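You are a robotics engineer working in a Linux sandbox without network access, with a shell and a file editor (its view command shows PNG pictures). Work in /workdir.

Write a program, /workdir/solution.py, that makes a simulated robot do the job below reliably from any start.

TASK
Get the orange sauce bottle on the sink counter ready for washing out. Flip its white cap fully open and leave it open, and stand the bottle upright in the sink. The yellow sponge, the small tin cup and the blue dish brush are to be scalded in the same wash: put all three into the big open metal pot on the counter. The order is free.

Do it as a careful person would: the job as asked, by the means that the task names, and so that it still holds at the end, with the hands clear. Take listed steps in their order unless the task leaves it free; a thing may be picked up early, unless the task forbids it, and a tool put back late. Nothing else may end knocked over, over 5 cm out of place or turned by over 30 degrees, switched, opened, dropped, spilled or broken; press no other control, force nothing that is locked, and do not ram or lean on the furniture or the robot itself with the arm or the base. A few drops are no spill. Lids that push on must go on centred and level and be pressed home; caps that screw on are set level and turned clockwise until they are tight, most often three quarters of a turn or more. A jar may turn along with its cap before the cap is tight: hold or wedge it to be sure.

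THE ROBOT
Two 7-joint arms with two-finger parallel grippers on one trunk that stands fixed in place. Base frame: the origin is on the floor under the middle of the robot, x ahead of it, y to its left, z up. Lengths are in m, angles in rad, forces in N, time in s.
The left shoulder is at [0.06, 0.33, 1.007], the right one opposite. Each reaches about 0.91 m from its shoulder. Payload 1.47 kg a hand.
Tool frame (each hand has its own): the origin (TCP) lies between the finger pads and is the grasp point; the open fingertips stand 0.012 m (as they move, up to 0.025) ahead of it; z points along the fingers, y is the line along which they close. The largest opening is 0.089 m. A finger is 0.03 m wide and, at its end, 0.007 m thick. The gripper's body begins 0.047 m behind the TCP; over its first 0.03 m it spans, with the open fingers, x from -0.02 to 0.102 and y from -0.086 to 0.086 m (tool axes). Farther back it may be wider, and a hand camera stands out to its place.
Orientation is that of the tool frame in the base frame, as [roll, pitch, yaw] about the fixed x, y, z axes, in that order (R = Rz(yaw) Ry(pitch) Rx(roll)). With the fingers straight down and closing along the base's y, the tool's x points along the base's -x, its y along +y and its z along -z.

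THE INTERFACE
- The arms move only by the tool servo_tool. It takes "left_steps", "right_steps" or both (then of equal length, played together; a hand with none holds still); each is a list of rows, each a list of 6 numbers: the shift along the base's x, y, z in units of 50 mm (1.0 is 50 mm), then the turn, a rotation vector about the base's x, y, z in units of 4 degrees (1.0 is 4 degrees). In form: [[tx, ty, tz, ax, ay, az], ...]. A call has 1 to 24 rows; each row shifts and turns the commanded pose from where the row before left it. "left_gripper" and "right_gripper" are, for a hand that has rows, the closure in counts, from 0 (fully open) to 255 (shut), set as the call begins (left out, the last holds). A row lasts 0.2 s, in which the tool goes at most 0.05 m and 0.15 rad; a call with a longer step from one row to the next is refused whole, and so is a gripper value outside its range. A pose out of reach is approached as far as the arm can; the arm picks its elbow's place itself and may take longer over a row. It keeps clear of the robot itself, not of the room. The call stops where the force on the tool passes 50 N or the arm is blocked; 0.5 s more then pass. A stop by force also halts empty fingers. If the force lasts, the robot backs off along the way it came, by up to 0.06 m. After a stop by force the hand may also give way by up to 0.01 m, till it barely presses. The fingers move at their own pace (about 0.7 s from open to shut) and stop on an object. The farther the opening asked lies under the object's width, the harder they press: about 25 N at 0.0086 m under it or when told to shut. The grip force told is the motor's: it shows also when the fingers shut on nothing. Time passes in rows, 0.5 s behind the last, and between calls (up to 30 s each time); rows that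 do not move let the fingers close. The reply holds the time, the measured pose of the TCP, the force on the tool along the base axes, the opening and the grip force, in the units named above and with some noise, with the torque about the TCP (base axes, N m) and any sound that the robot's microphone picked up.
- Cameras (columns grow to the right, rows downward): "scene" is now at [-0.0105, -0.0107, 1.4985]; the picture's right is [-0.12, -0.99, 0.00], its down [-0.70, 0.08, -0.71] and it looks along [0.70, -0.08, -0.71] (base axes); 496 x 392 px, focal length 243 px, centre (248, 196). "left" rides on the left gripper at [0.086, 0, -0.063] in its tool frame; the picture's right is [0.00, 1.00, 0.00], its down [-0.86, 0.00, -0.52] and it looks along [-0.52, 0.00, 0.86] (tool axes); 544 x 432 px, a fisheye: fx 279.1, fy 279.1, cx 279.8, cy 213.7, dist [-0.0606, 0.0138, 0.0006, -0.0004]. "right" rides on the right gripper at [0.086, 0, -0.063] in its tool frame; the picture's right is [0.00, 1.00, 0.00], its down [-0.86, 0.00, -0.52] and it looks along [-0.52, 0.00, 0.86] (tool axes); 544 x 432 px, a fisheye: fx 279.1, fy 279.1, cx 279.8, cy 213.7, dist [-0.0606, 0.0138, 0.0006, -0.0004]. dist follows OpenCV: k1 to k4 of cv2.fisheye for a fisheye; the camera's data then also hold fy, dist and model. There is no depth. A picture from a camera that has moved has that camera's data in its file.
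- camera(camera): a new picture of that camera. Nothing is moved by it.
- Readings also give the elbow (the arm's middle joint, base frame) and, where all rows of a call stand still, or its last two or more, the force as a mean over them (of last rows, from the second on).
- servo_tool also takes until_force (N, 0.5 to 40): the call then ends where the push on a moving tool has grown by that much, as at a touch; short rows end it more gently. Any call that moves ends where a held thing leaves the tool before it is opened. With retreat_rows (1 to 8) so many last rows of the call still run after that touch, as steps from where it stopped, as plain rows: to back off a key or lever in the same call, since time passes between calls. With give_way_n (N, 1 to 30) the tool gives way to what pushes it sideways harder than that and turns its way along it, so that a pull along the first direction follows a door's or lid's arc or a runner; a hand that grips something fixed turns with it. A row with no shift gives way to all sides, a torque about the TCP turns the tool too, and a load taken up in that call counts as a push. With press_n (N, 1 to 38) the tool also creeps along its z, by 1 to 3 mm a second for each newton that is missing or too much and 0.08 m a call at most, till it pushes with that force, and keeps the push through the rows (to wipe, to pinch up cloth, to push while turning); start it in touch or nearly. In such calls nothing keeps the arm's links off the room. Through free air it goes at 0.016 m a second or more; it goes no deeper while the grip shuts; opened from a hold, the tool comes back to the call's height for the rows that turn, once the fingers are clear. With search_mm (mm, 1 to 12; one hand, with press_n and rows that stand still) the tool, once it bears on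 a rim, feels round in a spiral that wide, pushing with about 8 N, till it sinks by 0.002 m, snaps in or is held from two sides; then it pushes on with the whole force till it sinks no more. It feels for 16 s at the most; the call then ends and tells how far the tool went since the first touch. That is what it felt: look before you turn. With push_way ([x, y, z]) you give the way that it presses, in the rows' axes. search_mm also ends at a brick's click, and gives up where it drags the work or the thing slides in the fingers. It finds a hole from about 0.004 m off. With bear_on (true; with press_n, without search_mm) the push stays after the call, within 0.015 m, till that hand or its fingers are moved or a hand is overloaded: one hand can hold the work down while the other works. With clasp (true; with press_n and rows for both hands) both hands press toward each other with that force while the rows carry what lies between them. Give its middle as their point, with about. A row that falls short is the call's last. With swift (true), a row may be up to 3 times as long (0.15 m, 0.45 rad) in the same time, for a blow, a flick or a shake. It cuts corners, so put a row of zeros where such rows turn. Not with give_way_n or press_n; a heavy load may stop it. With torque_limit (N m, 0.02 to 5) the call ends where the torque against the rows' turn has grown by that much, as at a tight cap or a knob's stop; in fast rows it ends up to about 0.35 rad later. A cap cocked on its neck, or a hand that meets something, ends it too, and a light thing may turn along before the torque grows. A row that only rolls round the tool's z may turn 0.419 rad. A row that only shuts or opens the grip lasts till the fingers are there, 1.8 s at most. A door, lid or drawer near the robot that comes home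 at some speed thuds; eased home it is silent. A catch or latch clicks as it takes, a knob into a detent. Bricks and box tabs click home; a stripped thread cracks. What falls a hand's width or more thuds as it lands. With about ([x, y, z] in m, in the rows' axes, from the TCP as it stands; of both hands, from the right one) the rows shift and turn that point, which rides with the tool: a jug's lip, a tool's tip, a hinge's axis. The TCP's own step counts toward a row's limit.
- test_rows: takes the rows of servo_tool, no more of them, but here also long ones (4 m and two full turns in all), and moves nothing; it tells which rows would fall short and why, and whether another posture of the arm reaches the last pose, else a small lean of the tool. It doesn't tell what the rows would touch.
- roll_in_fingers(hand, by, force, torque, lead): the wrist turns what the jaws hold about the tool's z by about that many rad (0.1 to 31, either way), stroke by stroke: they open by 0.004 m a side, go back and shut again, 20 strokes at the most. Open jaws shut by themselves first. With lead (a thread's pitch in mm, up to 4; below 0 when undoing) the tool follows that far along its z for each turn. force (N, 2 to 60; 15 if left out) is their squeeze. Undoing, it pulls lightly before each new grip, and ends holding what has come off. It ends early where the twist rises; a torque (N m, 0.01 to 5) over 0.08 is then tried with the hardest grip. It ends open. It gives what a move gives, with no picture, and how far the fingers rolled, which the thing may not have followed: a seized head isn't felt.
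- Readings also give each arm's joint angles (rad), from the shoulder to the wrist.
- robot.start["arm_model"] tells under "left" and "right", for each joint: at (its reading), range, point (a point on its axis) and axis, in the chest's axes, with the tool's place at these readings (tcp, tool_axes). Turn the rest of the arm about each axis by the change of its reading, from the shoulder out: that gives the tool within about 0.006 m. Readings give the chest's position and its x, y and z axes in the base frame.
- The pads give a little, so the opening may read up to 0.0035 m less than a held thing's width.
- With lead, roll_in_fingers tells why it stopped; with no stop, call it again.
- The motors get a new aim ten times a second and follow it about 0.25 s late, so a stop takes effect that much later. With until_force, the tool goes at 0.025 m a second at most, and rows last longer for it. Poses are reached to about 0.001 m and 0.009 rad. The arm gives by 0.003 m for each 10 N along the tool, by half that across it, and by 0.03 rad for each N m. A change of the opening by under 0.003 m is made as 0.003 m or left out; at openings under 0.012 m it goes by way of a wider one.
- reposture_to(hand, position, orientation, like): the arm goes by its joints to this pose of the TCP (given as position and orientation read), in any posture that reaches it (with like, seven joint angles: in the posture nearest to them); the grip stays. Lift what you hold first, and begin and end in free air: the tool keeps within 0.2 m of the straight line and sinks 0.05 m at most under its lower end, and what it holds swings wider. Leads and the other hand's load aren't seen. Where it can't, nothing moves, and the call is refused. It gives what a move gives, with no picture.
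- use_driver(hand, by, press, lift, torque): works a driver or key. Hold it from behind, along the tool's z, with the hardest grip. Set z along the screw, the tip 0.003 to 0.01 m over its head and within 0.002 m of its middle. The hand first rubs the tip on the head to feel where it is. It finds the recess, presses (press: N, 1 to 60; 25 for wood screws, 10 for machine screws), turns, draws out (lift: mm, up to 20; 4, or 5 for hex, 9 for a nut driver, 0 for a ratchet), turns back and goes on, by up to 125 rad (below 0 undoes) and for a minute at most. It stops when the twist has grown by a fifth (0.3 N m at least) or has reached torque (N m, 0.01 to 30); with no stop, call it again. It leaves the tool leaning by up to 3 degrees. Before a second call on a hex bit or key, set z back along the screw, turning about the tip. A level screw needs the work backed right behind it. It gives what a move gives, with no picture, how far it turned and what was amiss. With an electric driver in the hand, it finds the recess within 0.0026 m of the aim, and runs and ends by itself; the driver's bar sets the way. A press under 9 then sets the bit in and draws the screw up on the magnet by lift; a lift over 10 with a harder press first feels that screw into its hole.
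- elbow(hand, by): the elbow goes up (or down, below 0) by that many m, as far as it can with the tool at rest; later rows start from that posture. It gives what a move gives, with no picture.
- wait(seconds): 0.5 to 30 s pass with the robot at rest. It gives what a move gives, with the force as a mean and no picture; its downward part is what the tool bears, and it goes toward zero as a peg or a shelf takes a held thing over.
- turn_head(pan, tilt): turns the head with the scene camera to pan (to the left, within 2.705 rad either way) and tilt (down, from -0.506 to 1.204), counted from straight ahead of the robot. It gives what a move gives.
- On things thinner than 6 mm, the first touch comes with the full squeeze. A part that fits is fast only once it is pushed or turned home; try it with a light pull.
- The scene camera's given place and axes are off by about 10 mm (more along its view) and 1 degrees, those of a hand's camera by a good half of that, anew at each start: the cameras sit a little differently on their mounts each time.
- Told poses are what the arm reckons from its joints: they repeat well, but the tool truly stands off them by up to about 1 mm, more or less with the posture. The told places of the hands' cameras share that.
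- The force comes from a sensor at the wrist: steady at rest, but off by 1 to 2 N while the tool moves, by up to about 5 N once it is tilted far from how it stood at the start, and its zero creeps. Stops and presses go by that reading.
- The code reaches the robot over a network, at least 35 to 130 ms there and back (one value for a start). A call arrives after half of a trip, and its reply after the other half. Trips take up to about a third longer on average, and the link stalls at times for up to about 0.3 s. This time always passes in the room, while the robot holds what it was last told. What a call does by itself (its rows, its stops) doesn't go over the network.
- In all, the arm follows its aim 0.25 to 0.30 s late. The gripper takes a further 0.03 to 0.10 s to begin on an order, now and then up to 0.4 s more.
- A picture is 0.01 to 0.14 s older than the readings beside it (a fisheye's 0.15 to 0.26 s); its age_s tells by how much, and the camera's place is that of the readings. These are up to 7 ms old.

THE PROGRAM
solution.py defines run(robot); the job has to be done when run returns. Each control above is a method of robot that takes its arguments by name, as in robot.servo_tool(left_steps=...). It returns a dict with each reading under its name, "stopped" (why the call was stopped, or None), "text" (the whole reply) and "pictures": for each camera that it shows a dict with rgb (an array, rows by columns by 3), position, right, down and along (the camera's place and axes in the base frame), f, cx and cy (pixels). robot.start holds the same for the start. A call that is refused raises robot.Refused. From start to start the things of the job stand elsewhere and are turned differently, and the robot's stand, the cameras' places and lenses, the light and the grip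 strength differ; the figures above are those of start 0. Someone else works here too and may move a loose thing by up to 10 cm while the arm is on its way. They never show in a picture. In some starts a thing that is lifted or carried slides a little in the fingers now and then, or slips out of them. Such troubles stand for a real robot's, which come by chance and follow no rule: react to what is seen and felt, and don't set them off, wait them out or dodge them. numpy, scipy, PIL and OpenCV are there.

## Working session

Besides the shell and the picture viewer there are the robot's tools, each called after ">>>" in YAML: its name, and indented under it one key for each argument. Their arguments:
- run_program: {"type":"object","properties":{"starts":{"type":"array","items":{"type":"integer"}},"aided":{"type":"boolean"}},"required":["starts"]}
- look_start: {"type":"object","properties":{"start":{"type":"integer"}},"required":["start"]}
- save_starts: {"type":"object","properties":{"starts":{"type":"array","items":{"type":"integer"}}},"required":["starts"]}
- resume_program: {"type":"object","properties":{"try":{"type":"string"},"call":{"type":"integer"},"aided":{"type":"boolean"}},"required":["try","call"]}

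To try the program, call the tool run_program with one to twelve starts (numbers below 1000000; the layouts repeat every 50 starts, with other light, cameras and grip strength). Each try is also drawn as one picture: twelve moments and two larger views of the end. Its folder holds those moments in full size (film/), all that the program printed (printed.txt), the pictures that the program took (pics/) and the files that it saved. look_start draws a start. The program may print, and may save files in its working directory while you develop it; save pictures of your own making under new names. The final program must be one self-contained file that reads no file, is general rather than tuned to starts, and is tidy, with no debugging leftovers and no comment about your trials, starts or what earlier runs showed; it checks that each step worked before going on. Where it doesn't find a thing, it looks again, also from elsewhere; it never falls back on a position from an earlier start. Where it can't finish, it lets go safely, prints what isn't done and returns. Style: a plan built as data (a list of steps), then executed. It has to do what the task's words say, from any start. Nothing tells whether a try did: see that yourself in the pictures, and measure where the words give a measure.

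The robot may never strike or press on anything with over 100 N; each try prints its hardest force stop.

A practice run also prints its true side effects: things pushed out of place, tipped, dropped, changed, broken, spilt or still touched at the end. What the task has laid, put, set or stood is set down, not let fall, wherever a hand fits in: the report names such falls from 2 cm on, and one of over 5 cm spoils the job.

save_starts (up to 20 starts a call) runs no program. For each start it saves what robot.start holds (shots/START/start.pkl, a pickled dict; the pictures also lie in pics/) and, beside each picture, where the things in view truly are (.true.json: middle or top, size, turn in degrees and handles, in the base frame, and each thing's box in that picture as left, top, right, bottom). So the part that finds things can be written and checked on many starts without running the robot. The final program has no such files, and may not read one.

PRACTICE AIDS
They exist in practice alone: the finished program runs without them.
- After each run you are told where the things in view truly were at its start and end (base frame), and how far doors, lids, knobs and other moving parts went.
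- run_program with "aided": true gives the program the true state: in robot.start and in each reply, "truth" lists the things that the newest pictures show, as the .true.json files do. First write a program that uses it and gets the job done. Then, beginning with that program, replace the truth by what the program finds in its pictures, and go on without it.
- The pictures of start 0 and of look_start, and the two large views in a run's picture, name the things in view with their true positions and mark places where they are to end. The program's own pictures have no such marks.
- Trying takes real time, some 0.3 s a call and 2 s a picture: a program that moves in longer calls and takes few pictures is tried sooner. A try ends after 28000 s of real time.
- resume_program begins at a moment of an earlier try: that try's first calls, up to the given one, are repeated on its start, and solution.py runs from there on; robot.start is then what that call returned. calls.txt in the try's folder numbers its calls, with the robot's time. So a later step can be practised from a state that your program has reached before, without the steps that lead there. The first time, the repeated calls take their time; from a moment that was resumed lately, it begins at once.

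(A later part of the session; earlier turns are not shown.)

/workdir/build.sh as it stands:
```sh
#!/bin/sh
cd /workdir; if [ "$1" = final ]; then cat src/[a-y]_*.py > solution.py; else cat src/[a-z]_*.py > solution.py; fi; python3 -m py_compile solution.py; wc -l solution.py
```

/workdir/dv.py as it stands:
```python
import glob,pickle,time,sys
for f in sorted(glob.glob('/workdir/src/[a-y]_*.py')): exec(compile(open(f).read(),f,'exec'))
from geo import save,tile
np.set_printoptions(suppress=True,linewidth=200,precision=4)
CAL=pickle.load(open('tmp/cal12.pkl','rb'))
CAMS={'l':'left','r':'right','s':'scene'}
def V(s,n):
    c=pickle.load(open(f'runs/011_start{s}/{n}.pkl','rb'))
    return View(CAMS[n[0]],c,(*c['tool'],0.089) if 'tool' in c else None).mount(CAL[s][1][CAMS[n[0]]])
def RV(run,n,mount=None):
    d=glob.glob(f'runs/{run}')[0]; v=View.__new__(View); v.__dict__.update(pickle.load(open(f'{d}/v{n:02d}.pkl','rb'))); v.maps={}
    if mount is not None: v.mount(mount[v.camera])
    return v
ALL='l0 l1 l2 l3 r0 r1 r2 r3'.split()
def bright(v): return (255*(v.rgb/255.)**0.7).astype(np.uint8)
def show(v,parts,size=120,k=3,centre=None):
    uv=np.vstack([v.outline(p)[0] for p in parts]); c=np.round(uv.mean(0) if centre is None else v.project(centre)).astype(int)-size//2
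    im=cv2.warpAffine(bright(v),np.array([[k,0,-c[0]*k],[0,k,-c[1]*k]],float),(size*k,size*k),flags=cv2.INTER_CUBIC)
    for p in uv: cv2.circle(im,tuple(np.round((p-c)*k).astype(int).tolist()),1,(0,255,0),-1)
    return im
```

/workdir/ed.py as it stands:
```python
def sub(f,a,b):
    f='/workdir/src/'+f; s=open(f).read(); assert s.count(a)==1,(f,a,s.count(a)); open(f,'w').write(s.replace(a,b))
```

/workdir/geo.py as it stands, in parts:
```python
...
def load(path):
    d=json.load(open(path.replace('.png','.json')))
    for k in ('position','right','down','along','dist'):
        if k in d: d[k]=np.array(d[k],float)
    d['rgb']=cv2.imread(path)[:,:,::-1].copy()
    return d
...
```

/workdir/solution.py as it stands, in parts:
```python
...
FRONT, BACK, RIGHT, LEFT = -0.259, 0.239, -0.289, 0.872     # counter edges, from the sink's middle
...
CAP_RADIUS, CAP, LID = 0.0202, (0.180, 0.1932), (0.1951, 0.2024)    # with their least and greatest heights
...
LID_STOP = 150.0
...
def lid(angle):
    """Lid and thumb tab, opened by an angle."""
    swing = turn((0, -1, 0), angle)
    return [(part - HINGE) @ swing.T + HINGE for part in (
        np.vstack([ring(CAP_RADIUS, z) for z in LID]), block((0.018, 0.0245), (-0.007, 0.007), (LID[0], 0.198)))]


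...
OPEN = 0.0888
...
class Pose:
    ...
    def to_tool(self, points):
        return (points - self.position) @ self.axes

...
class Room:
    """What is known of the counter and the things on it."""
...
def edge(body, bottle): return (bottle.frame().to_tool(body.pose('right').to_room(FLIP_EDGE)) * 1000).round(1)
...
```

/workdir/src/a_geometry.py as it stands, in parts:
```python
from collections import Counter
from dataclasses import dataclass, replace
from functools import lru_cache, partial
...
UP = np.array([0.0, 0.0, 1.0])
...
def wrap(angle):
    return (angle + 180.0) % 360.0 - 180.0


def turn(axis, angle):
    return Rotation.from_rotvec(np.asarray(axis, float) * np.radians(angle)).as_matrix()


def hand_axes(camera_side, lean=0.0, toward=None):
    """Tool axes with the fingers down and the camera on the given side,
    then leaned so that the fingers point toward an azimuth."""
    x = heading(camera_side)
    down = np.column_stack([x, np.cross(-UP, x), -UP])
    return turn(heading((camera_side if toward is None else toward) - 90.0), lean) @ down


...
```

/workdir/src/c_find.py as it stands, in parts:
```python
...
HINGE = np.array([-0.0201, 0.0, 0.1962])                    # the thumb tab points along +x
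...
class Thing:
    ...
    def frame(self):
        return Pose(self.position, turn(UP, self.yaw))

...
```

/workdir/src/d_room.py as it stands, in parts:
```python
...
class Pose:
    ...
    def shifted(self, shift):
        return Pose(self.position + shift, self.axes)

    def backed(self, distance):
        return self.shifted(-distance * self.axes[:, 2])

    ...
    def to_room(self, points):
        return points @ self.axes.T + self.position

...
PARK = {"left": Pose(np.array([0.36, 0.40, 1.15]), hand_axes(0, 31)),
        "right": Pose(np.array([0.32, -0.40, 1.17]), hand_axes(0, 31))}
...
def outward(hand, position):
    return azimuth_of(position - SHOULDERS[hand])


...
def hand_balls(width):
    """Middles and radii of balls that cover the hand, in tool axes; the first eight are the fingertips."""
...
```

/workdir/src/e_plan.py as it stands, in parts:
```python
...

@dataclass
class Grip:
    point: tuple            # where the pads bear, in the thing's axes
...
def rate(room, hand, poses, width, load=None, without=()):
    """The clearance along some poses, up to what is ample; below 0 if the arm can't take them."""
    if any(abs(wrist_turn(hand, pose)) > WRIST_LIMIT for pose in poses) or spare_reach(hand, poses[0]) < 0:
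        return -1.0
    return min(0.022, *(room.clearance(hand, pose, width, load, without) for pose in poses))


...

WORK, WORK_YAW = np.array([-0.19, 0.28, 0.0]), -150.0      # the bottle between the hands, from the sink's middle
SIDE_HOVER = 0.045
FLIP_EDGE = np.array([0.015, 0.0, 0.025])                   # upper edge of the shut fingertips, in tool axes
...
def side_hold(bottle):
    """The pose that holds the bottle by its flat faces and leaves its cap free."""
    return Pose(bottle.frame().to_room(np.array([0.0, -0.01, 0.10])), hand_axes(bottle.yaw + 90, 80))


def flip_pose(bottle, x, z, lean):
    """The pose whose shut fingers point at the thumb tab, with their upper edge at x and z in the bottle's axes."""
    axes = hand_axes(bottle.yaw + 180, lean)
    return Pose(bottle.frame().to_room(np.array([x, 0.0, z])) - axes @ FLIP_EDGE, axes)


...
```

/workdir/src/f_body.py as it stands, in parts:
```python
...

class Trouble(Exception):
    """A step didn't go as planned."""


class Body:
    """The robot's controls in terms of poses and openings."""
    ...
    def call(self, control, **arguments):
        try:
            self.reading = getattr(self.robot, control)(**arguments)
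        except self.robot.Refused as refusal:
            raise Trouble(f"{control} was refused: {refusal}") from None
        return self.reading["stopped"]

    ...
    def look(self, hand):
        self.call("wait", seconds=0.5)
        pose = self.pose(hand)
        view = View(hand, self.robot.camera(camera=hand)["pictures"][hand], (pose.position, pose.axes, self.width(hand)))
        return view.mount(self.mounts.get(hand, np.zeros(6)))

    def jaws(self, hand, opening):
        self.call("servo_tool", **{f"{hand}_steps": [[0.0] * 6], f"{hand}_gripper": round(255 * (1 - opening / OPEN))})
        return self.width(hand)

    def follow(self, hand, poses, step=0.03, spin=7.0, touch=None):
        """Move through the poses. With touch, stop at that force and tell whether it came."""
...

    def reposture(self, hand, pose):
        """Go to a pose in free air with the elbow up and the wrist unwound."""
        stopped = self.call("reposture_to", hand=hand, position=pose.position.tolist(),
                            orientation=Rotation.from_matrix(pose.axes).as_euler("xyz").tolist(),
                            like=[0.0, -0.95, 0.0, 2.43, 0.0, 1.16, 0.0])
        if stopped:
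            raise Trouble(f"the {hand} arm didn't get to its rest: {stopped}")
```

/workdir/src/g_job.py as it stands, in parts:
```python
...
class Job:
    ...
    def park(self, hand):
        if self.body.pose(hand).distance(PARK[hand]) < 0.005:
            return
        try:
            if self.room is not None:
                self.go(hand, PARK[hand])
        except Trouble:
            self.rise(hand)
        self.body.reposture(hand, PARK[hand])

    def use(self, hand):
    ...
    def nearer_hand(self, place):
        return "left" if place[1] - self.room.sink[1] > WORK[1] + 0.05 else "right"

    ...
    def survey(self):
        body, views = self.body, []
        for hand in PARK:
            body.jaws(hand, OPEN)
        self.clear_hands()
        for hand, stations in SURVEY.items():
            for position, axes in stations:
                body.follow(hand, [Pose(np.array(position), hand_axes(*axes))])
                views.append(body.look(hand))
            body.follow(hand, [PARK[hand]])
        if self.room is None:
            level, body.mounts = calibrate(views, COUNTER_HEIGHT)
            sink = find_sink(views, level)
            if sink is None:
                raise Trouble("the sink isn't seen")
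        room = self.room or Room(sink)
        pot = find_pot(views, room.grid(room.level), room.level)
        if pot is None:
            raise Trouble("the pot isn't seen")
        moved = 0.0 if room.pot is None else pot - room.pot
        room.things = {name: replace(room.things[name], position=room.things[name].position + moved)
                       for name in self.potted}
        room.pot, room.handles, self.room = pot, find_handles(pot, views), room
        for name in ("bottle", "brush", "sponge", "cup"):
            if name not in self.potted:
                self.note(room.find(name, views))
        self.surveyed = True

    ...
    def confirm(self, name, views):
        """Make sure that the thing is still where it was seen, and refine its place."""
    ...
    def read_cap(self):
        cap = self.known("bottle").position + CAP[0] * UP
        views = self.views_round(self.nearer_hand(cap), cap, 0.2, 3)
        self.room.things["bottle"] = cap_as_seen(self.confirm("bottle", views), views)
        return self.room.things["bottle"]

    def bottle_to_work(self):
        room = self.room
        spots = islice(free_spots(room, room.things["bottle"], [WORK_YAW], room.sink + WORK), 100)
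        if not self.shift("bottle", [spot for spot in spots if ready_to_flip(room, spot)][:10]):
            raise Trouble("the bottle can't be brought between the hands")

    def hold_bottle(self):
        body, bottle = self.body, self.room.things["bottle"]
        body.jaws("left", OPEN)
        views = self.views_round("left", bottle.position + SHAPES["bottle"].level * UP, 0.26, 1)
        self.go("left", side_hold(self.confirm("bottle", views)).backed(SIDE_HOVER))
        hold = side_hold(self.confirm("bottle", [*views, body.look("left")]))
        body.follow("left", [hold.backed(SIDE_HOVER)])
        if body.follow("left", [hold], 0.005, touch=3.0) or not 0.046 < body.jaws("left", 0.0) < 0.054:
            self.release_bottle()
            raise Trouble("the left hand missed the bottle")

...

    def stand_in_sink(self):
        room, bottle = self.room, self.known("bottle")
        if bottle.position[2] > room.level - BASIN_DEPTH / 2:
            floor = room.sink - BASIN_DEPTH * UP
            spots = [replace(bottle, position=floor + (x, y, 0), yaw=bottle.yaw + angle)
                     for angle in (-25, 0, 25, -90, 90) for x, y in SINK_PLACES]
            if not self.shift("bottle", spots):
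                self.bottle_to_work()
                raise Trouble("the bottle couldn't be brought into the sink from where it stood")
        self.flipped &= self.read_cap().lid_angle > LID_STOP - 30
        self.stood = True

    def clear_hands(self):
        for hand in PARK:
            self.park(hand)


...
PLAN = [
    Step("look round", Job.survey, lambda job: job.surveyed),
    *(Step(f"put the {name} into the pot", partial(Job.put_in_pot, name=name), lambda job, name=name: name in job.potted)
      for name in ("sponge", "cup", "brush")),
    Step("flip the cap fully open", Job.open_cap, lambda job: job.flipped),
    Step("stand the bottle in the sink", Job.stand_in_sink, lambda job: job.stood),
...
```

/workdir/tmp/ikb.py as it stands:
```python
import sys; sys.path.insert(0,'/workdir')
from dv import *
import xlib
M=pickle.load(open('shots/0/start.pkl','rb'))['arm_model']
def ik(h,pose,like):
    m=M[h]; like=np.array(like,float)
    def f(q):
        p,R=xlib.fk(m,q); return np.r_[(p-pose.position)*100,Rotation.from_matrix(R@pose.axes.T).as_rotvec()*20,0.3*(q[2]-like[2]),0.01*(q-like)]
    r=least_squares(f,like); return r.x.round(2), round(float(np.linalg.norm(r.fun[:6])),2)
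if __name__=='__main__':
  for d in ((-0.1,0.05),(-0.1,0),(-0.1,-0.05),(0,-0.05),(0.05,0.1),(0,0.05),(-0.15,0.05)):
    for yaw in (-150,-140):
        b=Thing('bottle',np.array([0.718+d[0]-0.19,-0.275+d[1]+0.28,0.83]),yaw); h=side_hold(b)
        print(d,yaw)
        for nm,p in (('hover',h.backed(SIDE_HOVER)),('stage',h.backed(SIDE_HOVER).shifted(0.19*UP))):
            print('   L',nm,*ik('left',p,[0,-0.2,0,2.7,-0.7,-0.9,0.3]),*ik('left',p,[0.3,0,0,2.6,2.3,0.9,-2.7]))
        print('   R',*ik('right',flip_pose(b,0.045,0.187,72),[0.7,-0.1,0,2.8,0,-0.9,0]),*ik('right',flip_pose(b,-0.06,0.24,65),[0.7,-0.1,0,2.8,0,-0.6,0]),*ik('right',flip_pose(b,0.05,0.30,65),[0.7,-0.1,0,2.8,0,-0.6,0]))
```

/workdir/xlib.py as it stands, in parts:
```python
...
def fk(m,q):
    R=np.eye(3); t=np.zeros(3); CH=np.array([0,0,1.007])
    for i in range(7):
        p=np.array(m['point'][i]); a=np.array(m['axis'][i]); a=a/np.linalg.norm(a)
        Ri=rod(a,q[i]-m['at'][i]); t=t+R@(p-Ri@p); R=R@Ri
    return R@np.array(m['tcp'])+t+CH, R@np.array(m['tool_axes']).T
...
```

```bash
cd /workdir && cat > tmp/ik2.py <<'E'
from ikb import *
LOW=np.array([-0.015,0,0.025])
def fp(b,x,z,lean,edge=FLIP_EDGE):
    axes=hand_axes(b.yaw+180,lean); return Pose(b.frame().to_room(np.array([x,0,z]))-axes@edge,axes)
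def gap(a,wa,b,wb):
    pa,ra=hand_balls(wa); pb,rb=hand_balls(wb)
    d=np.linalg.norm(a.to_room(pa)[:,None]-b.to_room(pb)[None],axis=2)-ra[:,None]-rb[None]; return d.min()
b=Thing('bottle',np.array([0.53,0.0,0.83]),-150)
for lean in (50,60,65,70,75):
    print(lean,[round(gap(side_hold(b),0.05,fp(b,*(HINGE+turn((0,-1,0),a)@(0.032,0,0))[[0,2]],lean,LOW),0.0),3) for a in (100,120,140,155)])
print('old',gap(side_hold(b),0.05,flip_pose(b,-0.048,0.222,50),0.0), gap(side_hold(b),0.05,flip_pose(b,0.018,0.187,72),0.0),gap(side_hold(b),0.05,flip_pose(b,0.018,0.187,80),0.0))
for d in ((-0.15,0.05),(-0.1,0.05),(-0.1,-0.05),(0,-0.05),(0,0.05),(0.05,0.1),(0.05,-0.1)):
    for yaw in (-150,-140):
        b=Thing('bottle',np.array([0.718+d[0]-0.19,-0.275+d[1]+0.28,0.83]),yaw)
        print(d,yaw,'out',round(outward('right',b.position)-180))
        L=[0.7,-0.1,0,2.8,0,-0.9,0]
        st=fp(b,0.06,0.27,80)
        q1=ik('right',st,L)[0]; q0=ik('right',PARK['right'],[0.0, -0.95, 0.0, 2.43, 0.0, 1.16, 0.0])[0]
        path=np.array([xlib.fk(M['right'],q0+s*(q1-q0))[0] for s in np.linspace(0,1,21)])
        print('   stage',q1,'start',*ik('right',fp(b,0.04,0.187,78),L),'push',*ik('right',fp(b,-0.04,0.22,70,LOW),L),'zmin',(path[:,2].min()-0.83).round(3),'near',np.linalg.norm((path-b.position)[:,:2],axis=1).min().round(3))
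E
cd tmp && cp ../tmp/ikb.py /tmp/ikb.py; cd /workdir && PYTHONPATH=tmp python3 tmp/ik2.py
```

```text
Traceback (most recent call last):
  File "/workdir/tmp/ik2.py", line 1, in <module>
    from ikb import *
  File "/workdir/tmp/ikb.py", line 2, in <module>
    from dv import *
  File "/workdir/dv.py", line 2, in <module>
    for f in sorted(glob.glob('/workdir/src/[a-y]_*.py')): exec(compile(open(f).read(),f,'exec'))
                                                           ~~~~^^^^^^^^^^^^^^^^^^^^^^^^^^^^^^^^^^
  File "/workdir/src/a_geometry.py", line 7, in <module>
    import cv2
ModuleNotFoundError: No module named 'cv2'
```

```bash
cd /workdir && echo $PYTHONPATH; python3 tmp/ik2.py
```

```text
50 [np.float64(0.045), np.float64(0.043), np.float64(0.036), np.float64(0.028)]
60 [np.float64(0.039), np.float64(0.035), np.float64(0.026), np.float64(0.018)]
65 [np.float64(0.036), np.float64(0.032), np.float64(0.022), np.float64(0.014)]
70 [np.float64(0.033), np.float64(0.028), np.float64(0.018), np.float64(0.012)]
75 [np.float64(0.03), np.float64(0.025), np.float64(0.016), np.float64(0.013)]
old 0.023605977220396 0.044709884946907405 0.040048432894940755
(-0.15, 0.05) -150 out -130
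   stage [ 1.56 -0.21  0.    2.74  1.23 -1.13 -0.59] start [ 1.45  0.07  0.    2.8   0.99 -1.21 -0.23] 0.0 push [ 1.28 -0.05  0.    2.44  1.18 -0.77 -0.73] 0.0 zmin 0.258 near 0.053
(-0.15, 0.05) -140 out -130
   stage [ 1.4  -0.41  0.    2.92  0.9  -0.95 -0.49] start [ 1.24 -0.03  0.    2.95  0.58 -1.17 -0.12] 0.0 push [ 1.16 -0.16  0.    2.59  0.78 -0.63 -0.51] 0.0 zmin 0.26 near 0.07
(-0.1, 0.05) -150 out -134
   stage [ 1.36 -0.2   0.    2.73  1.02 -1.02 -0.52] start [ 1.25  0.09  0.    2.77  0.78 -1.16 -0.2 ] 0.0 push [ 1.13  0.    0.    2.4   1.01 -0.69 -0.66] 0.0 zmin 0.261 near 0.063
(-0.1, 0.05) -140 out -134
   stage [ 1.11 -0.36  0.    2.9   0.54 -0.86 -0.3 ] start [ 1.    0.02  0.    2.88  0.33 -1.13 -0.08] 0.0 push [ 0.97 -0.08  0.    2.53  0.49 -0.57 -0.32] 0.0 zmin 0.261 near 0.081
(-0.1, -0.05) -150 out -142
   stage [ 1.24 -0.61  0.    3.03  0.97 -0.9  -0.58] start [ 1.   -0.15  0.    3.09  0.51 -1.18 -0.1 ] 0.0 push [ 0.92 -0.29  0.    2.73  0.7  -0.6  -0.46] 0.0 zmin 0.261 near 0.059
(-0.1, -0.05) -140 out -142
   stage [ 0.33 -0.75 -0.    3.13 -0.57 -0.71  0.39] start [ 0.55 -0.19 -0.    3.13 -0.16 -1.16  0.03] 0.0 push [ 0.57 -0.34 -0.    2.79 -0.24 -0.54  0.16] 0.0 zmin 0.26 near 0.088
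(0, -0.05) -150 out -149
   stage [ 0.61 -0.34 -0.    2.9   0.12 -0.82 -0.07] start [ 0.59  0.04 -0.    2.85  0.07 -1.11 -0.02] 0.0 push [ 0.58 -0.06 -0.    2.51  0.11 -0.54 -0.07] 0.0 zmin 0.26 near 0.087
(0, -0.05) -140 out -149
   stage [ 0.2  -0.27 -0.    2.82 -0.65 -0.89  0.35] start [ 0.3   0.07 -0.    2.81 -0.43 -1.12  0.11] 0.0 push [ 0.35 -0.02 -0.    2.45 -0.63 -0.58  0.42] 0.0 zmin 0.259 near 0.086
(0, 0.05) -150 out -141
   stage [ 0.97 -0.08  0.    2.63  0.59 -0.88 -0.32] start [ 0.91  0.2   0.    2.61  0.43 -1.06 -0.14] 0.0 push [ 0.88  0.15 -0.    2.23  0.68 -0.55 -0.48] 0.0 zmin 0.261 near 0.083
(0, 0.05) -140 out -141
   stage [ 0.67 -0.13 -0.    2.71 -0.04 -0.83  0.02] start [ 0.67  0.17 -0.    2.66 -0.03 -1.05  0.01] 0.0 push [ 0.68  0.11 -0.    2.31 -0.04 -0.5   0.03] 0.0 zmin 0.256 near 0.088
(0.05, 0.1) -150 out -140
   stage [ 0.94  0.12  0.    2.38  0.57 -0.83 -0.33] start [ 0.89  0.36  0.    2.35  0.44 -0.96 -0.19] 0.0 push [ 0.88  0.36 -0.    1.91  0.82 -0.47 -0.63] 0.0 zmin 0.263 near 0.086
(0.05, 0.1) -140 out -140
   stage [ 0.7   0.08 -0.    2.46  0.   -0.79 -0.  ] start [ 0.7   0.33 -0.    2.4   0.   -0.95 -0.  ] 0.0 push [ 0.7   0.32 -0.    2.03  0.   -0.42 -0.  ] 0.0 zmin 0.257 near 0.087
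(0.05, -0.1) -150 out -156
   stage [ 0.21 -0.24 -0.    2.8  -0.42 -0.85  0.23] start [ 0.28  0.1  -0.    2.77 -0.27 -1.1   0.08] 0.0 push [ 0.3   0.02 -0.    2.41 -0.42 -0.55  0.29] 0.0 zmin 0.26 near 0.087
(0.05, -0.1) -140 out -156
   stage [-0.04 -0.11 -0.    2.65 -0.92 -0.98  0.48] start [ 0.05  0.16 -0.    2.66 -0.72 -1.11  0.21] 0.0 push [ 0.14  0.1  -0.    2.28 -0.98 -0.65  0.66] 0.0 zmin 0.259 near 0.088
```

```bash
cd /workdir && cat runs/015_start8/printed.txt | cut -c1-400 | head -30; python3 - <<'E'
import pickle,numpy as np
TH=pickle.load(open('tmp/things.pkl','rb'))
print({s:tuple((TH[s]['sink'][:2]-[0.718,-0.275]).round(2).tolist()) for s in TH})
E
cat > tmp/ik3.py <<'E'
from ikb import *
LOW=np.array([-0.015,0,0.025])
def fp(b,x,z,lean,edge=FLIP_EDGE):
    axes=hand_axes(b.yaw+180,lean); return Pose(b.frame().to_room(np.array([x,0,z]))-axes@edge,axes)
for x in (0.38,0.43,0.48,0.53,0.58,0.63):
  for y in (0.02,):
    for yaw in (-142,):
        b=Thing('bottle',np.array([x,y,0.83]),yaw)
        print(x,y,yaw)
        for h,L,st,rest in (('right',[0.7,-0.1,0,2.8,0,-0.9,0],fp(b,0.05,0.28,78),[fp(b,0.04,0.187,76),fp(b,-0.04,0.22,64,LOW)]),('left',[-0.5,-0.1,0,2.8,0,-0.9,0],side_hold(b).backed(0.06).shifted(0.17*UP),[side_hold(b).backed(0.045),side_hold(b)])):
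            q1,e=ik(h,st,L); q0=ik(h,PARK[h],[0.0, -0.95, 0.0, 2.43, 0.0, 1.16, 0.0])[0]
            path=np.array([xlib.fk(M[h],q0+s*(q1-q0))[0] for s in np.linspace(0,1,21)])
            print('   ',h[0],q1,*[ik(h,p,L)[0] for p in rest],'zmin',(path[:,2].min()-0.83).round(3),'near',np.linalg.norm((path-b.position)[:,:2],axis=1).min().round(3))
E
python3 tmp/ik3.py
```

```text
survey 57 [ 0.67 -0.23] bo [-0.226  0.499] -177 br [-0.206  0.273] 90 sp [-0.186 -0.218] 60 cu [-0.025  0.544] 0
Trouble in the step 'put the cup into the pot': the brush isn't where it was
survey 218 [ 0.67 -0.23] bo [-0.226  0.499] -176 br [-0.206  0.274] 90 cu [-0.026  0.545] 0
cap 4 0.0
Trouble in the step 'flip the cap fully open': the right arm didn't get there: out of reach
Trouble in the step 'look round': reposture_to was refused: it found no way there; nothing moved
Trouble in the step 'look round': the right arm didn't get there: out of reach
Trouble in the step 'look round': reposture_to was refused: it found no way there; nothing moved
Trouble in the step 'look round': the right arm didn't get there: out of reach
Not done: flip the cap fully open
Not done: stand the bottle in the sink
Not done: take the hands away
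real 1366 views 58
{0: (-0.0, 0.0), 1: (0.05, 0.1), 2: (0.0, -0.05), 3: (-0.0, 0.05), 4: (-0.1, 0.05), 5: (0.0, -0.05), 6: (-0.0, -0.05), 7: (-0.05, -0.05), 8: (-0.05, 0.05), 9: (-0.05, 0.05), 10: (0.0, -0.0), 11: (0.0, -0.05)}
0.38 0.02 -142
    r [ 1.41 -0.55  0.    2.92  1.07 -0.86 -0.68] [ 1.23 -0.17  0.    3.04  0.63 -1.1  -0.16] [ 1.17 -0.26  0.    2.54  1.19 -0.49 -0.9 ] zmin 0.268 near 0.058
    l [-2.75 -2.96  0.    3.1  -2.6  -4.42  0.07] [-2.71 -0.75 -0.    4.07 -3.64 -1.23  0.09] [-2.61 -0.8  -0.    4.21 -3.55 -1.15  0.11] zmin 0.102 near 0.069
0.43 0.02 -142
    r [ 1.09 -0.5   0.    2.92  0.65 -0.73 -0.42] [ 0.96 -0.1   0.    2.97  0.33 -1.07 -0.09] [ 0.98 -0.2   0.    2.52  0.82 -0.39 -0.64] zmin 0.27 near 0.073
    l [-3.07  0.1  -0.    4.39 -4.75 -0.82  1.43] [-2.86 -0.75 -0.    4.22 -3.83 -1.13  0.21] [ 0.46  0.46  0.    2.76 -0.44 -1.47 -0.03] zmin -0.126 near 0.06
0.48 0.02 -142
    r [ 0.79 -0.38  0.    2.85  0.19 -0.7  -0.12] [ 0.75 -0.01  0.    2.86  0.1  -1.04 -0.03] [ 0.77 -0.11  0.    2.46  0.29 -0.34 -0.23] zmin 0.272 near 0.077
    l [ 0.11 -0.26  0.    2.7  -1.04 -0.96  0.6 ] [ 0.28  0.43  0.    2.74 -0.62 -1.42 -0.02] [ 0.37  0.5   0.    2.61 -0.54 -1.37  0.02] zmin 0.282 near 0.071
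0.53 0.02 -142
    r [ 0.59 -0.23 -0.    2.73 -0.11 -0.72  0.07] [ 0.6   0.09 -0.    2.73 -0.07 -1.    0.02] [ 0.59  0.02 -0.    2.33 -0.21 -0.33  0.16] zmin 0.269 near 0.078
    l [ 0.09 -0.09  0.    2.53 -1.06 -0.96  0.61] [ 0.22  0.49  0.    2.57 -0.7  -1.33  0.05] [ 0.3   0.56  0.    2.44 -0.63 -1.28  0.08] zmin 0.279 near 0.07
0.58 0.02 -142
    r [ 0.47 -0.09 -0.    2.58 -0.29 -0.73  0.18] [ 0.5   0.19 -0.    2.58 -0.2  -0.96  0.07] [ 0.46  0.16  0.    2.13 -0.65 -0.31  0.54] zmin 0.271 near 0.079
    l [ 0.08  0.07  0.    2.34 -1.09 -0.96  0.65] [ 0.17  0.56  0.    2.39 -0.77 -1.25  0.14] [ 0.25  0.64  0.    2.25 -0.71 -1.2   0.17] zmin 0.279 near 0.068
0.63 0.02 -142
    r [ 0.38  0.05 -0.    2.41 -0.43 -0.72  0.27] [ 0.42  0.29 -0.    2.41 -0.3  -0.91  0.13] [ 0.35  0.33  0.    1.79 -1.32 -0.29  1.17] zmin 0.271 near 0.079
    l [ 0.06  0.21  0.    2.13 -1.15 -0.94  0.72] [ 0.14  0.64  0.    2.19 -0.84 -1.18  0.23] [ 0.21  0.73  0.    2.04 -0.78 -1.12  0.27] zmin 0.283 near 0.069
```

```bash
cd /workdir && cp -r src tmp/src_015 && python3 - <<'E'
from ed import sub
import re
s=open('src/e_plan.py').read()
a=s.index('WORK, WORK_YAW ='); b=s.index('@dataclass\nclass Load')
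s=s[:a]+'''WORK_YAW = -142.0                   # the bottle's turn for the flip, with its tab toward the right arm
SIDE_HOVER = 0.045
UPPER_EDGE, LOWER_EDGE = np.array([0.015, 0.0, 0.025]), np.array([-0.015, 0.0, 0.025])  # of the shut fingertips
FLIP_ABOVE = (0.05, 0.28, 78)       # the upper edge's x and z in the bottle's axes, and the hand's lean
FLIP_START = (0.032, 0.187, 76)
FLIP_PATH = [(0.019, 0.206, 74), (0.0135, 0.221, 68), (0.003, 0.231, 68), (-0.012, 0.236, 68)]


def work_place(room):
    """Where the bottle stands for the flip: between the arms, near the counter's front edge."""
    return np.array([room.sink[0] + FRONT + 0.07, 0.02, room.level])


def side_hold(bottle):
    """Poses above, beside and at the bottle, the last of which holds its flat faces and leaves its cap free."""
    hold = Pose(bottle.frame().to_room(np.array([0.0, -0.01, 0.095])), hand_axes(bottle.yaw + 90, 80))
    return hold.backed(0.06).shifted(0.175 * UP), hold.backed(SIDE_HOVER), hold


def flip_pose(bottle, x, z, lean, edge=UPPER_EDGE):
    """The pose whose shut fingers point at the thumb tab, with an edge at x and z in the bottle's axes."""
    axes = hand_axes(bottle.yaw + 180, lean)
    return Pose(bottle.frame().to_room(np.array([x, 0.0, z])) - axes @ edge, axes)


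def lid_pose(bottle, angle):
    """The pose in which the fingertips' lower edge bears on the inside of a lid that is open by an angle."""
    x, _, z = HINGE + turn((0, -1, 0), angle) @ (0.032, 0, 0)
    return flip_pose(bottle, x, z, FLIP_PATH[-1][2], LOWER_EDGE)


def ready_to_flip(room, bottle):
    """Whether the left hand has room to hold the bottle while the right one flips its lid."""
    flips = [flip_pose(bottle, *FLIP_START), lid_pose(bottle, LID_STOP)]
    return (abs(wrap(bottle.yaw - WORK_YAW)) < 10 and np.linalg.norm(bottle.position - work_place(room)) < 0.09
            and rate(room, "left", side_hold(bottle), OPEN, without=["bottle"]) > 0.012
            and rate(room, "right", flips, 0.0, without=["bottle"]) > 0.012)


'''+s[b:]
open('src/e_plan.py','w').write(s)

s=open('src/f_body.py').read()
a=s.index('    def reposture')
s=s[:a]+'''    def reposture(self, hand, pose, joints):
        """Go to a pose in free air, in the posture nearest to the joint angles."""
        stopped = self.call("reposture_to", hand=hand, position=pose.position.tolist(), like=joints,
                            orientation=Rotation.from_matrix(pose.axes).as_euler("xyz").tolist())
        if stopped:
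            raise Trouble(f"the {hand} arm didn't change its posture: {stopped}")
'''
s=s.replace('''class Trouble(Exception)''','''FINGERS_DOWN = [0.0, -0.95, 0.0, 2.43, 0.0, 1.16, 0.0]      # joint angles in rad, with the elbow up
FINGERS_LEVEL = {"left": [0.1, -0.2, 0.0, 2.65, -1.0, -0.95, 0.6], "right": [0.7, -0.3, 0.0, 2.8, 0.0, -0.7, 0.0]}


class Trouble(Exception)''')
open('src/f_body.py','w').write(s)

sub('g_job.py','''        self.body.reposture(hand, PARK[hand])
''','''        self.body.reposture(hand, PARK[hand], FINGERS_DOWN)
''')
sub('g_job.py','''"left" if place[1] - self.room.sink[1] > WORK[1] + 0.05 else "right"''','''"left" if place[1] > work_place(self.room)[1] + 0.05 else "right"''')
sub('g_job.py','''            body.follow(hand, [PARK[hand]])
''','''            body.follow(hand, [PARK[hand]])
            body.reposture(hand, PARK[hand], FINGERS_DOWN)
''')
sub('g_job.py','[WORK_YAW], room.sink + WORK)','[WORK_YAW], work_place(room))')
s=open('src/g_job.py').read()
a=s.index('    def hold_bottle'); b=s.index('    def stand_in_sink')
s=s[:a]+'''    @contextmanager
    def level_hand(self, hand, pose, opening):
        """Bend the wrist back for work from the side, starting at a pose; afterwards leave by that pose."""
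        body = self.body
        body.jaws(hand, opening)
        body.reposture(hand, pose, FINGERS_LEVEL[hand])
        try:
            yield
        finally:
            body.jaws(hand, opening)
            back = body.pose(hand).backed(SIDE_HOVER if hand == "left" else 0.015)
            body.follow(hand, [back, back.shifted((pose.position - back.position) * UP), pose], 0.015)
            body.reposture(hand, PARK[hand], FINGERS_DOWN)

    def hold_bottle(self):
        body = self.body
        views = [body.look("left")]
        body.follow("left", [side_hold(self.confirm("bottle", views))[1]], 0.015)
        _, beside, hold = side_hold(self.confirm("bottle", [*views, body.look("left")]))
        body.follow("left", [beside])
        if body.follow("left", [hold], 0.005, touch=3.0) or not 0.046 < body.jaws("left", 0.0) < 0.054:
            raise Trouble("the left hand missed the bottle")

    def snap_lid(self, press):
        """Slide the fingertips up the cap, pressed against it, and tell whether its tab has gone up with them."""
        body, bottle = self.body, self.room.things["bottle"]
        frame, start = bottle.frame(), flip_pose(bottle, *FLIP_START)
        body.follow("right", [start], 0.01, 4.0)
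        rest = body.force("right")
        if not body.follow("right", [flip_pose(bottle, 0.013, *FLIP_START[1:])], 0.001, touch=2.0):
            raise Trouble("the fingers didn't find the cap")
        for _ in range(16):
            push, _, lift = (body.force("right") - rest) @ frame.axes * (1, 1, -1)
            pose = body.pose("right")
            past_tab = frame.to_tool(pose.to_room(UPPER_EDGE))[2] > LID[1] + 0.002
            if past_tab and lift < 4.0 and push < 2.5:
                return True
            if past_tab and lift < 4.0 or lift > 40.0:
                break
            inward = np.clip(0.0003 * (press - push), -0.002, 0.002)
            body.follow("right", [pose.shifted(frame.axes @ (-inward, 0.0, 0.003))], 0.002)
        body.follow("right", [body.pose("right").backed(0.015)], 0.005)
        return False

    def swing_lid(self):
        """Push the loose lid over till it is felt at its stop."""
        body, bottle = self.body, self.room.things["bottle"]
        body.follow("right", [*(flip_pose(bottle, *stage) for stage in FLIP_PATH), lid_pose(bottle, 100)], 0.003, 2.0)
        rest = body.force("right")
        for angle in range(112, 172, 4):
            body.follow("right", [lid_pose(bottle, angle)], 0.002)
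            if (rest - body.force("right")) @ bottle.frame().axes @ turn((0, -1, 0), angle) @ UP > 2.5:
                break
        body.follow("right", [lid_pose(bottle, 100)], 0.005)
        self.room.things["bottle"] = replace(bottle, lid_angle=LID_STOP)

    def open_cap(self):
        things = self.room.things
        if not ready_to_flip(self.room, self.read_cap()):
            self.bottle_to_work()
        self.clear_hands()
        with self.level_hand("left", side_hold(things["bottle"])[0], OPEN):
            self.hold_bottle()
            with self.level_hand("right", flip_pose(things["bottle"], *FLIP_ABOVE), 0.0):
                if things["bottle"].lid_angle > 0:
                    self.body.follow("right", [flip_pose(things["bottle"], 0.04, *FLIP_PATH[0][1:])], 0.01)
                elif not any(self.snap_lid(press) for press in (6.0, 9.0, 12.0)):
                    raise Trouble("the fingers slid off the cap's tab")
                self.swing_lid()
        self.body.jaws("right", OPEN)
        if self.read_cap().lid_angle < LID_STOP - 18:
            raise Trouble("the lid isn't fully open")
        self.flipped, self.stood = True, False

'''+s[b:]
open('src/g_job.py','w').write(s)
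sub('a_geometry.py','from dataclasses','from contextlib import contextmanager\nfrom dataclasses')
E
cat > tmp/skip.py <<'E'

del PLAN[1:4]
_find = Room.find
Room.find = lambda self, name, views: _find(self, name, views) if name == 'bottle' else None
_f2 = Body.force
def force(self, hand):
    f = _f2(self, hand); b = JOB[0].room.things['bottle']
    log('     edge', (b.frame().to_tool(self.pose('right').to_room(UPPER_EDGE)) * 1000).round(1), 'F', (f @ b.frame().axes).round(1)); return f
Body.force = force
JOB = []
_ji = Job.__init__
def ji(self, r): _ji(self, r); JOB.append(self)
Job.__init__ = ji
E
./build.sh; cat tmp/skip.py >> solution.py
for s in 5 4 8; do grep -n "INPOT brush" -B4 runs/015_start$s/log.txt | grep servo | cut -c1-60; done; head -5 runs/015_start5/calls.txt
```

```text
1563 solution.py
136-  247.8 servo left n=1 g=97 u=None -> [0.7271 0.032  0.9
137-  251.8 servo left n=17 g=None u=None -> [0.7119 0.0447 
136-  233.3 servo left n=1 g=97 u=None -> [0.6296 0.1391 0.9
137-  236.9 servo left n=15 g=None u=None -> [0.6281 0.1396 
177-  312.8 servo left n=1 g=97 u=None -> [0.6765 0.1349 0.9
178-  316.6 servo left n=16 g=None u=None -> [0.6716 0.1364 
1 0.8 s servo_tool
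2 1.6 s servo_tool
3 5.0 s reposture_to
4 8.4 s reposture_to
5 9.3 s servo_tool
```

```bash
cd /workdir && grep -E " 251.8 s" runs/015_start5/calls.txt; grep -E " 236.9 s" runs/015_start4/calls.txt;  grep -E " 316.6 s" runs/015_start8/calls.txt; grep -n "INPOT brush" -B4 runs/014_start1/log.txt | grep servo | cut -c1-80
```

```text
118 251.8 s servo_tool
118 236.9 s servo_tool
157 316.6 s servo_tool
```

>>> resume_program:
  try: "015_start5"
  call: 118

```text
start 5: the program ran to its end; ended at 561 s after 179 calls; force stops 0; side effects: none; picture: runs/017_start5/film.png
truly, at the start (base frame, m): 
truly, at the end (base frame, m): burger sauce bottle flip lid middle [0.72, -0.314, 0.908], turned to 150.0 degrees (shut 0.0, open 150.0); burger sauce bottle middle [0.682, -0.325, 0.802], turned -74.0 degrees; stock pot middle [0.727, 0.035, 0.92], turned -50.0 degrees; dish brush middle [0.728, 0.035, 0.9], turned 9.0 degrees; printed tea towel middle [0.614, 0.4, 0.831], its own corners [[0.514, 0.242, 0.831], [0.522, 0.243, 0.833], [0.497, 0.54, 0.833], [0.497, 0.539, 0.831]], 52% lying open
truly, parts that move: burger sauce bottle flip lid turns from 0 (shut) to 150 (open) degrees: -0 at the start, -0 to 150 on the way, 150 at the end; kitchen tap turns from 0 (shut) to 180 (open) degrees: -0 at the start, -0 to -0 on the way, -0 at the end; tap spout turns from -45 (shut) to 45 (open) degrees: 0 at the start, 0 to 0 on the way, 0 at the end
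survey 310 [ 0.72 -0.33] bo [-0.188  0.505] -92
cap -89 0.0
cap -139 150.0
cap -164 147.0
real 553 views 24
```

>>> resume_program:
  try: "015_start4"
  call: 118

```text
start 4: the program ran to its end; ended at 1131 s after 559 calls; force stops 0; side effects: none; picture: runs/018_start4/film.png
truly, at the start (base frame, m): 
truly, at the end (base frame, m): burger sauce bottle flip lid middle [0.587, -0.224, 0.911], turned to 21.3 degrees (shut 0.0, open 150.0); burger sauce bottle middle [0.584, -0.225, 0.802], turned -68.0 degrees; kitchen sink top [0.618, -0.225, 0.703], turned 0.0 degrees; kitchen sponge middle [0.602, 0.185, 0.848]; stock pot middle [0.627, 0.135, 0.92], turned -50.0 degrees; tin cup middle [0.606, 0.088, 0.861], turned -2.0 degrees; dish brush middle [0.629, 0.137, 0.907], turned -119.0 degrees; tap spout middle [0.65, -0.438, 1.177], turned to 0.0 degrees (shut -45.0, open 45.0); kitchen tap middle [0.65, -0.412, 1.04], turned to -0.0 degrees (shut 0.0, open 180.0); printed tea towel middle [0.514, 0.5, 0.831], its own corners [[0.414, 0.342, 0.831], [0.422, 0.343, 0.833], [0.397, 0.64, 0.833], [0.397, 0.639, 0.831]], 52% lying open
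truly, parts that move: burger sauce bottle flip lid turns from 0 (shut) to 150 (open) degrees: -0 at the start, -0 to 21.3 on the way, 21.3 at the end; tap spout turns from -45 (shut) to 45 (open) degrees: 0 at the start, 0 to 0 on the way, 0 at the end; kitchen tap turns from 0 (shut) to 180 (open) degrees: -0 at the start, -0 to -0 on the way, -0 at the end
survey 294 [ 0.62 -0.23] bo [-0.188  0.505] -91
cap -90 0.0
Trouble in the step 'flip the cap fully open': the fingers slid off the cap's tab
survey 521 [ 0.62 -0.23] bo [-0.192  0.241] 40
cap -139 0.0
Trouble in the step 'flip the cap fully open': the fingers slid off the cap's tab
survey 706 [ 0.62 -0.23] bo [-0.192  0.241] -139
cap -136 0.0
Trouble in the step 'flip the cap fully open': the fingers slid off the cap's tab
survey 889 [ 0.62 -0.23] bo [-0.193  0.241] -137
cap -134 0.0
Trouble in the step 'flip the cap fully open': the fingers slid off the cap's tab
survey 1072 [ 0.62 -0.23] bo [-0.194  0.241] 46
cap -159 0.0
Not done: flip the cap fully open
real 1634 views 72
```

```bash
cd /workdir; grep -E "edge|TROUBLE|repos" runs/018_start4/log.txt | sed -e 's/ side.* q / q /' | cut -c1-120 | sed -n 1,60p; echo; grep -E "edge|TROUBLE|repos" runs/017_start5/log.txt | sed -e 's/ side.* q / q /' | cut -c1-120
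```

```text
  241.6 repos left n=0 g=None u=None -> [0.3595 0.4002 1.1499] q [-0.04 -1.   -0.16  2.46 -0.06  1.14 -0.15]
  270.1 repos left n=0 g=None u=None -> [0.3597 0.4001 1.1503] q [-0.04 -1.   -0.17  2.45 -0.06  1.15 -0.16]
  293.6 repos right n=0 g=None u=None -> [ 0.3196 -0.3998  1.1701] q [-0.04 -1.11 -0.16  2.42 -0.07  1.28 -0.16]
  356.8 repos left n=0 g=None u=None -> [0.3601 0.3998 1.1499] q [-0.03 -1.   -0.17  2.45 -0.06  1.14 -0.15]
  361.0 repos left n=0 g=None u=None -> [0.3861 0.0692 1.1088] q [ 0.02 -0.45  0.13  2.85 -1.02 -0.96  0.66]
  376.2 repos right n=0 g=None u=None -> [ 0.3693 -0.0359  1.0991] q [ 0.75 -0.57  0.13  2.99  0.23 -0.64 -0.09]
     edge [ 32.3   0.2 186.9] F [-1.1  0.1  0. ]
     edge [ 18.1   0.4 186.8] F [-0.1 -0.1 -0.2]
     edge [ 16.9   0.8 189.5] F [ 1.3  0.8 -1.3]
     edge [ 16.1   0.8 192.2] F [ 2.3  0.8 -2.1]
     edge [ 15.7   0.5 195.4] F [ 2.9  0.8 -2.2]
     edge [ 15.3   1.  197.2] F [ 2.5  0.6 -3.4]
     edge [ 14.8   0.5 197.6] F [ 2.6  1.1 -0.7]
     edge [ 14.2   0.8 198.4] F [ 3.3  0.5 -2.3]
     edge [ 12.8   0.4 207.5] F [ 2.3  0.7 -0.8]
     edge [ 32.3  -0.1 186.6] F [-0.9  0.3  0.1]
     edge [ 17.3  -0.  186.5] F [-0.2  0.4  0. ]
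     edge [ 16.1  -0.2 189.3] F [ 1.2 -0.2 -0.7]
     edge [ 14.7  -0.2 191.2] F [ 2.8 -0.4 -1.7]
     edge [ 13.9  -0.  194.2] F [ 3.6 -0.3 -2.4]
     edge [ 12.9  -0.  196.1] F [ 4.2 -0.1 -2.9]
     edge [ 11.3  -0.3 201.4] F [ 4.4 -0.5  0.2]
     edge [ 10.7  -0.1 203.3] F [ 4.3 -0.5 -1. ]
     edge [  9.1  -0.3 206.7] F [ 4.7 -0.5  0. ]
     edge [ 32.2  -0.3 187.2] F [-0.8  0.1  0. ]
     edge [ 15.8  -0.4 187.1] F [-0.4  0.  -0. ]
     edge [ 14.6  -0.2 189.7] F [ 1.5 -0.2 -1.3]
     edge [ 13.3  -0.7 191.6] F [ 3.3  0.2 -2.2]
     edge [ 11.6  -0.1 195. ] F [ 4.5 -0.8 -0.2]
     edge [ 10.2  -0.  196.9] F [ 5.6 -0.8  0.1]
     edge [  8.8   0.1 201.3] F [ 5.7 -0.5  0.1]
     edge [  7.2  -0.1 203.6] F [ 6.8 -0.5 -2. ]
     edge [  6.2  -0.3 206.1] F [ 7.  -0.3 -2.2]
TROUBLE the fingers slid off the cap's tab
  457.7 repos right n=0 g=None u=None -> [ 0.3199 -0.4001  1.1697] q [-0.03 -1.11 -0.17  2.42 -0.08  1.29 -0.14]
  466.1 repos left n=0 g=None u=None -> [0.3598 0.3999 1.1499] q [-0.04 -1.   -0.16  2.45 -0.05  1.14 -0.16]
  497.2 repos left n=0 g=None u=None -> [0.3601 0.4003 1.15  ] q [-0.05 -1.   -0.16  2.45 -0.05  1.15 -0.16]
  520.8 repos right n=0 g=None u=None -> [ 0.3199 -0.4002  1.1704] q [-0.05 -1.11 -0.16  2.42 -0.07  1.28 -0.16]
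  544.1 repos right n=0 g=None u=None -> [ 0.3198 -0.3998  1.1701] q [-0.03 -1.11 -0.17  2.42 -0.08  1.29 -0.14]
  548.1 repos left n=0 g=None u=None -> [0.3809 0.0647 1.1091] q [-0.17 -0.55  0.35  2.88 -0.94 -0.97  0.74]
  563.4 repos right n=0 g=None u=None -> [ 0.3752 -0.045   1.099 ] q [ 0.61 -0.58 -0.01  2.99 -0.27 -0.64  0.18]
     edge [ 32.2  -1.3 187.2] F [-1.   0.5  0.2]
     edge [ 17.1   0.  186.8] F [-0.7  0.4 -0.2]
     edge [ 16.1  -0.1 189.9] F [ 0.9  0.6 -0.9]
     edge [ 15.4  -0.1 191.8] F [ 1.7  0.5 -1.6]
     edge [ 14.6   0.3 195. ] F [ 2.5  0.4 -2.1]
     edge [ 13.8   0.2 198.5] F [ 2.8  0.5 -1.2]
     edge [ 12.9  -0.1 201.7] F [ 2.9  1.3 -1.3]
     edge [ 12.9   0.3 204.5] F [ 2.3  0.5 -1. ]
     edge [ 32.2  -0.4 187.3] F [-0.9  0.3 -0.1]
     edge [ 16.2  -0.4 187.3] F [-0.3  0.5 -0. ]
     edge [ 15.1  -0.5 190.2] F [ 0.9  0.5 -1.3]
     edge [ 13.5  -0.4 192.4] F [ 3.   0.7 -2. ]
     edge [ 12.4  -0.3 193.7] F [ 4.   0.6 -2.8]
     edge [ 11.6  -0.1 196.5] F [ 4.6  0.6 -3.2]
     edge [ 10.6   0.3 200.9] F [ 4.1  0.5 -2. ]
     edge [  9.1  -0.1 203.8] F [ 4.9  1.1 -2.2]
     edge [  8.4   0.2 207.1] F [ 4.8  0.9 -1.6]
     edge [ 32.6  -0.2 187.6] F [-1.2  0.2 -0.4]
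     edge [ 14.8  -0.6 187.1] F [-0.5  0.2 -0.5]

  256.6 repos left n=0 g=None u=None -> [0.3597 0.4002 1.15  ] q [-0.03 -1.   -0.17  2.45 -0.06  1.15 -0.15]
  285.8 repos left n=0 g=None u=None -> [0.3596 0.4006 1.15  ] q [-0.04 -1.   -0.17  2.45 -0.06  1.14 -0.15]
  309.9 repos right n=0 g=None u=None -> [ 0.3208 -0.4     1.1702] q [-0.04 -1.1  -0.16  2.42 -0.07  1.29 -0.15]
  372.1 repos left n=0 g=None u=None -> [0.36   0.4    1.1498] q [-0.02 -1.   -0.17  2.45 -0.07  1.15 -0.14]
  376.4 repos left n=0 g=None u=None -> [0.4866 0.0684 1.1087] q [ 0.14 -0.09 -0.02  2.54 -1.02 -0.96  0.58]
  392.2 repos right n=0 g=None u=None -> [ 0.4698 -0.0373  1.0985] q [ 0.74 -0.24 -0.22  2.74 -0.22 -0.73  0.08]
     edge [ 31.8   0.6 187. ] F [0.1 0.2 0.8]
     edge [ 16.7  -0.9 187.1] F [0.8 0.3 0.3]
     edge [ 16.1  -0.8 190. ] F [ 2.4 -0.1 -0.2]
     edge [ 15.5  -0.8 192.5] F [ 3.2 -0.5  0.4]
     edge [ 14.9  -0.7 195.2] F [ 3.6 -0.5 -1. ]
     edge [ 13.8  -0.7 197.9] F [ 4.4 -0.2  0.6]
     edge [ 13.6  -0.4 198.6] F [ 4.1 -0.5  0.7]
     edge [ 13.   -0.9 199.3] F [ 4.4  0.1 -2.8]
     edge [ 12.9  -0.9 200.3] F [ 4.3  0.  -9.1]
     edge [ 13.   -0.8 201.9] F [  3.6   0.3 -11. ]
     edge [ 11.7  -0.8 203.3] F [  3.6   0.3 -12.4]
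     edge [ 11.6  -0.5 204.9] F [  2.8   0.1 -14.2]
     edge [ 10.6  -0.4 205.9] F [  4.   -0.  -15.5]
     edge [  7.8  -1.1 223.2] F [1.8 0.5 0.7]
     edge [-35.7  -0.3 256.1] F [0.5 0.4 0.4]
     edge [-43.7   0.1 253.8] F [0.4 0.1 0.5]
     edge [-45.8   0.1 252.6] F [0.2 0.4 0.7]
     edge [-46.6  -0.3 251.5] F [0.3 0.4 0.7]
     edge [-49.8   0.  251.1] F [0.2 0.4 0.7]
     edge [-51.5   0.5 249.1] F [0.3 0.4 0.7]
     edge [-52.5  -0.  247.8] F [0.4 0.2 0.5]
     edge [-54.   -0.1 246.4] F [0.2 0.2 0.8]
     edge [-55.7  -0.5 243.8] F [0.  0.3 0.8]
     edge [-57.5   0.4 242.8] F [0.4 0.3 0.8]
     edge [-58.3   0.1 241. ] F [0.1 0.3 0.6]
     edge [-59.7   0.1 239.5] F [0.4 0.3 0.7]
     edge [-60.9  -0.2 239.3] F [1.2 0.2 3.7]
  474.2 repos right n=0 g=None u=None -> [ 0.3205 -0.4     1.17  ] q [-0.04 -1.11 -0.17  2.42 -0.07  1.28 -0.15]
  483.0 repos left n=0 g=None u=None -> [0.3599 0.4    1.1498] q [-0.03 -1.   -0.17  2.45 -0.06  1.15 -0.15]
  560.5 repos right n=0 g=None u=None -> [ 0.3203 -0.3997  1.1699] q [-0.04 -1.11 -0.17  2.42 -0.07  1.28 -0.16]
```

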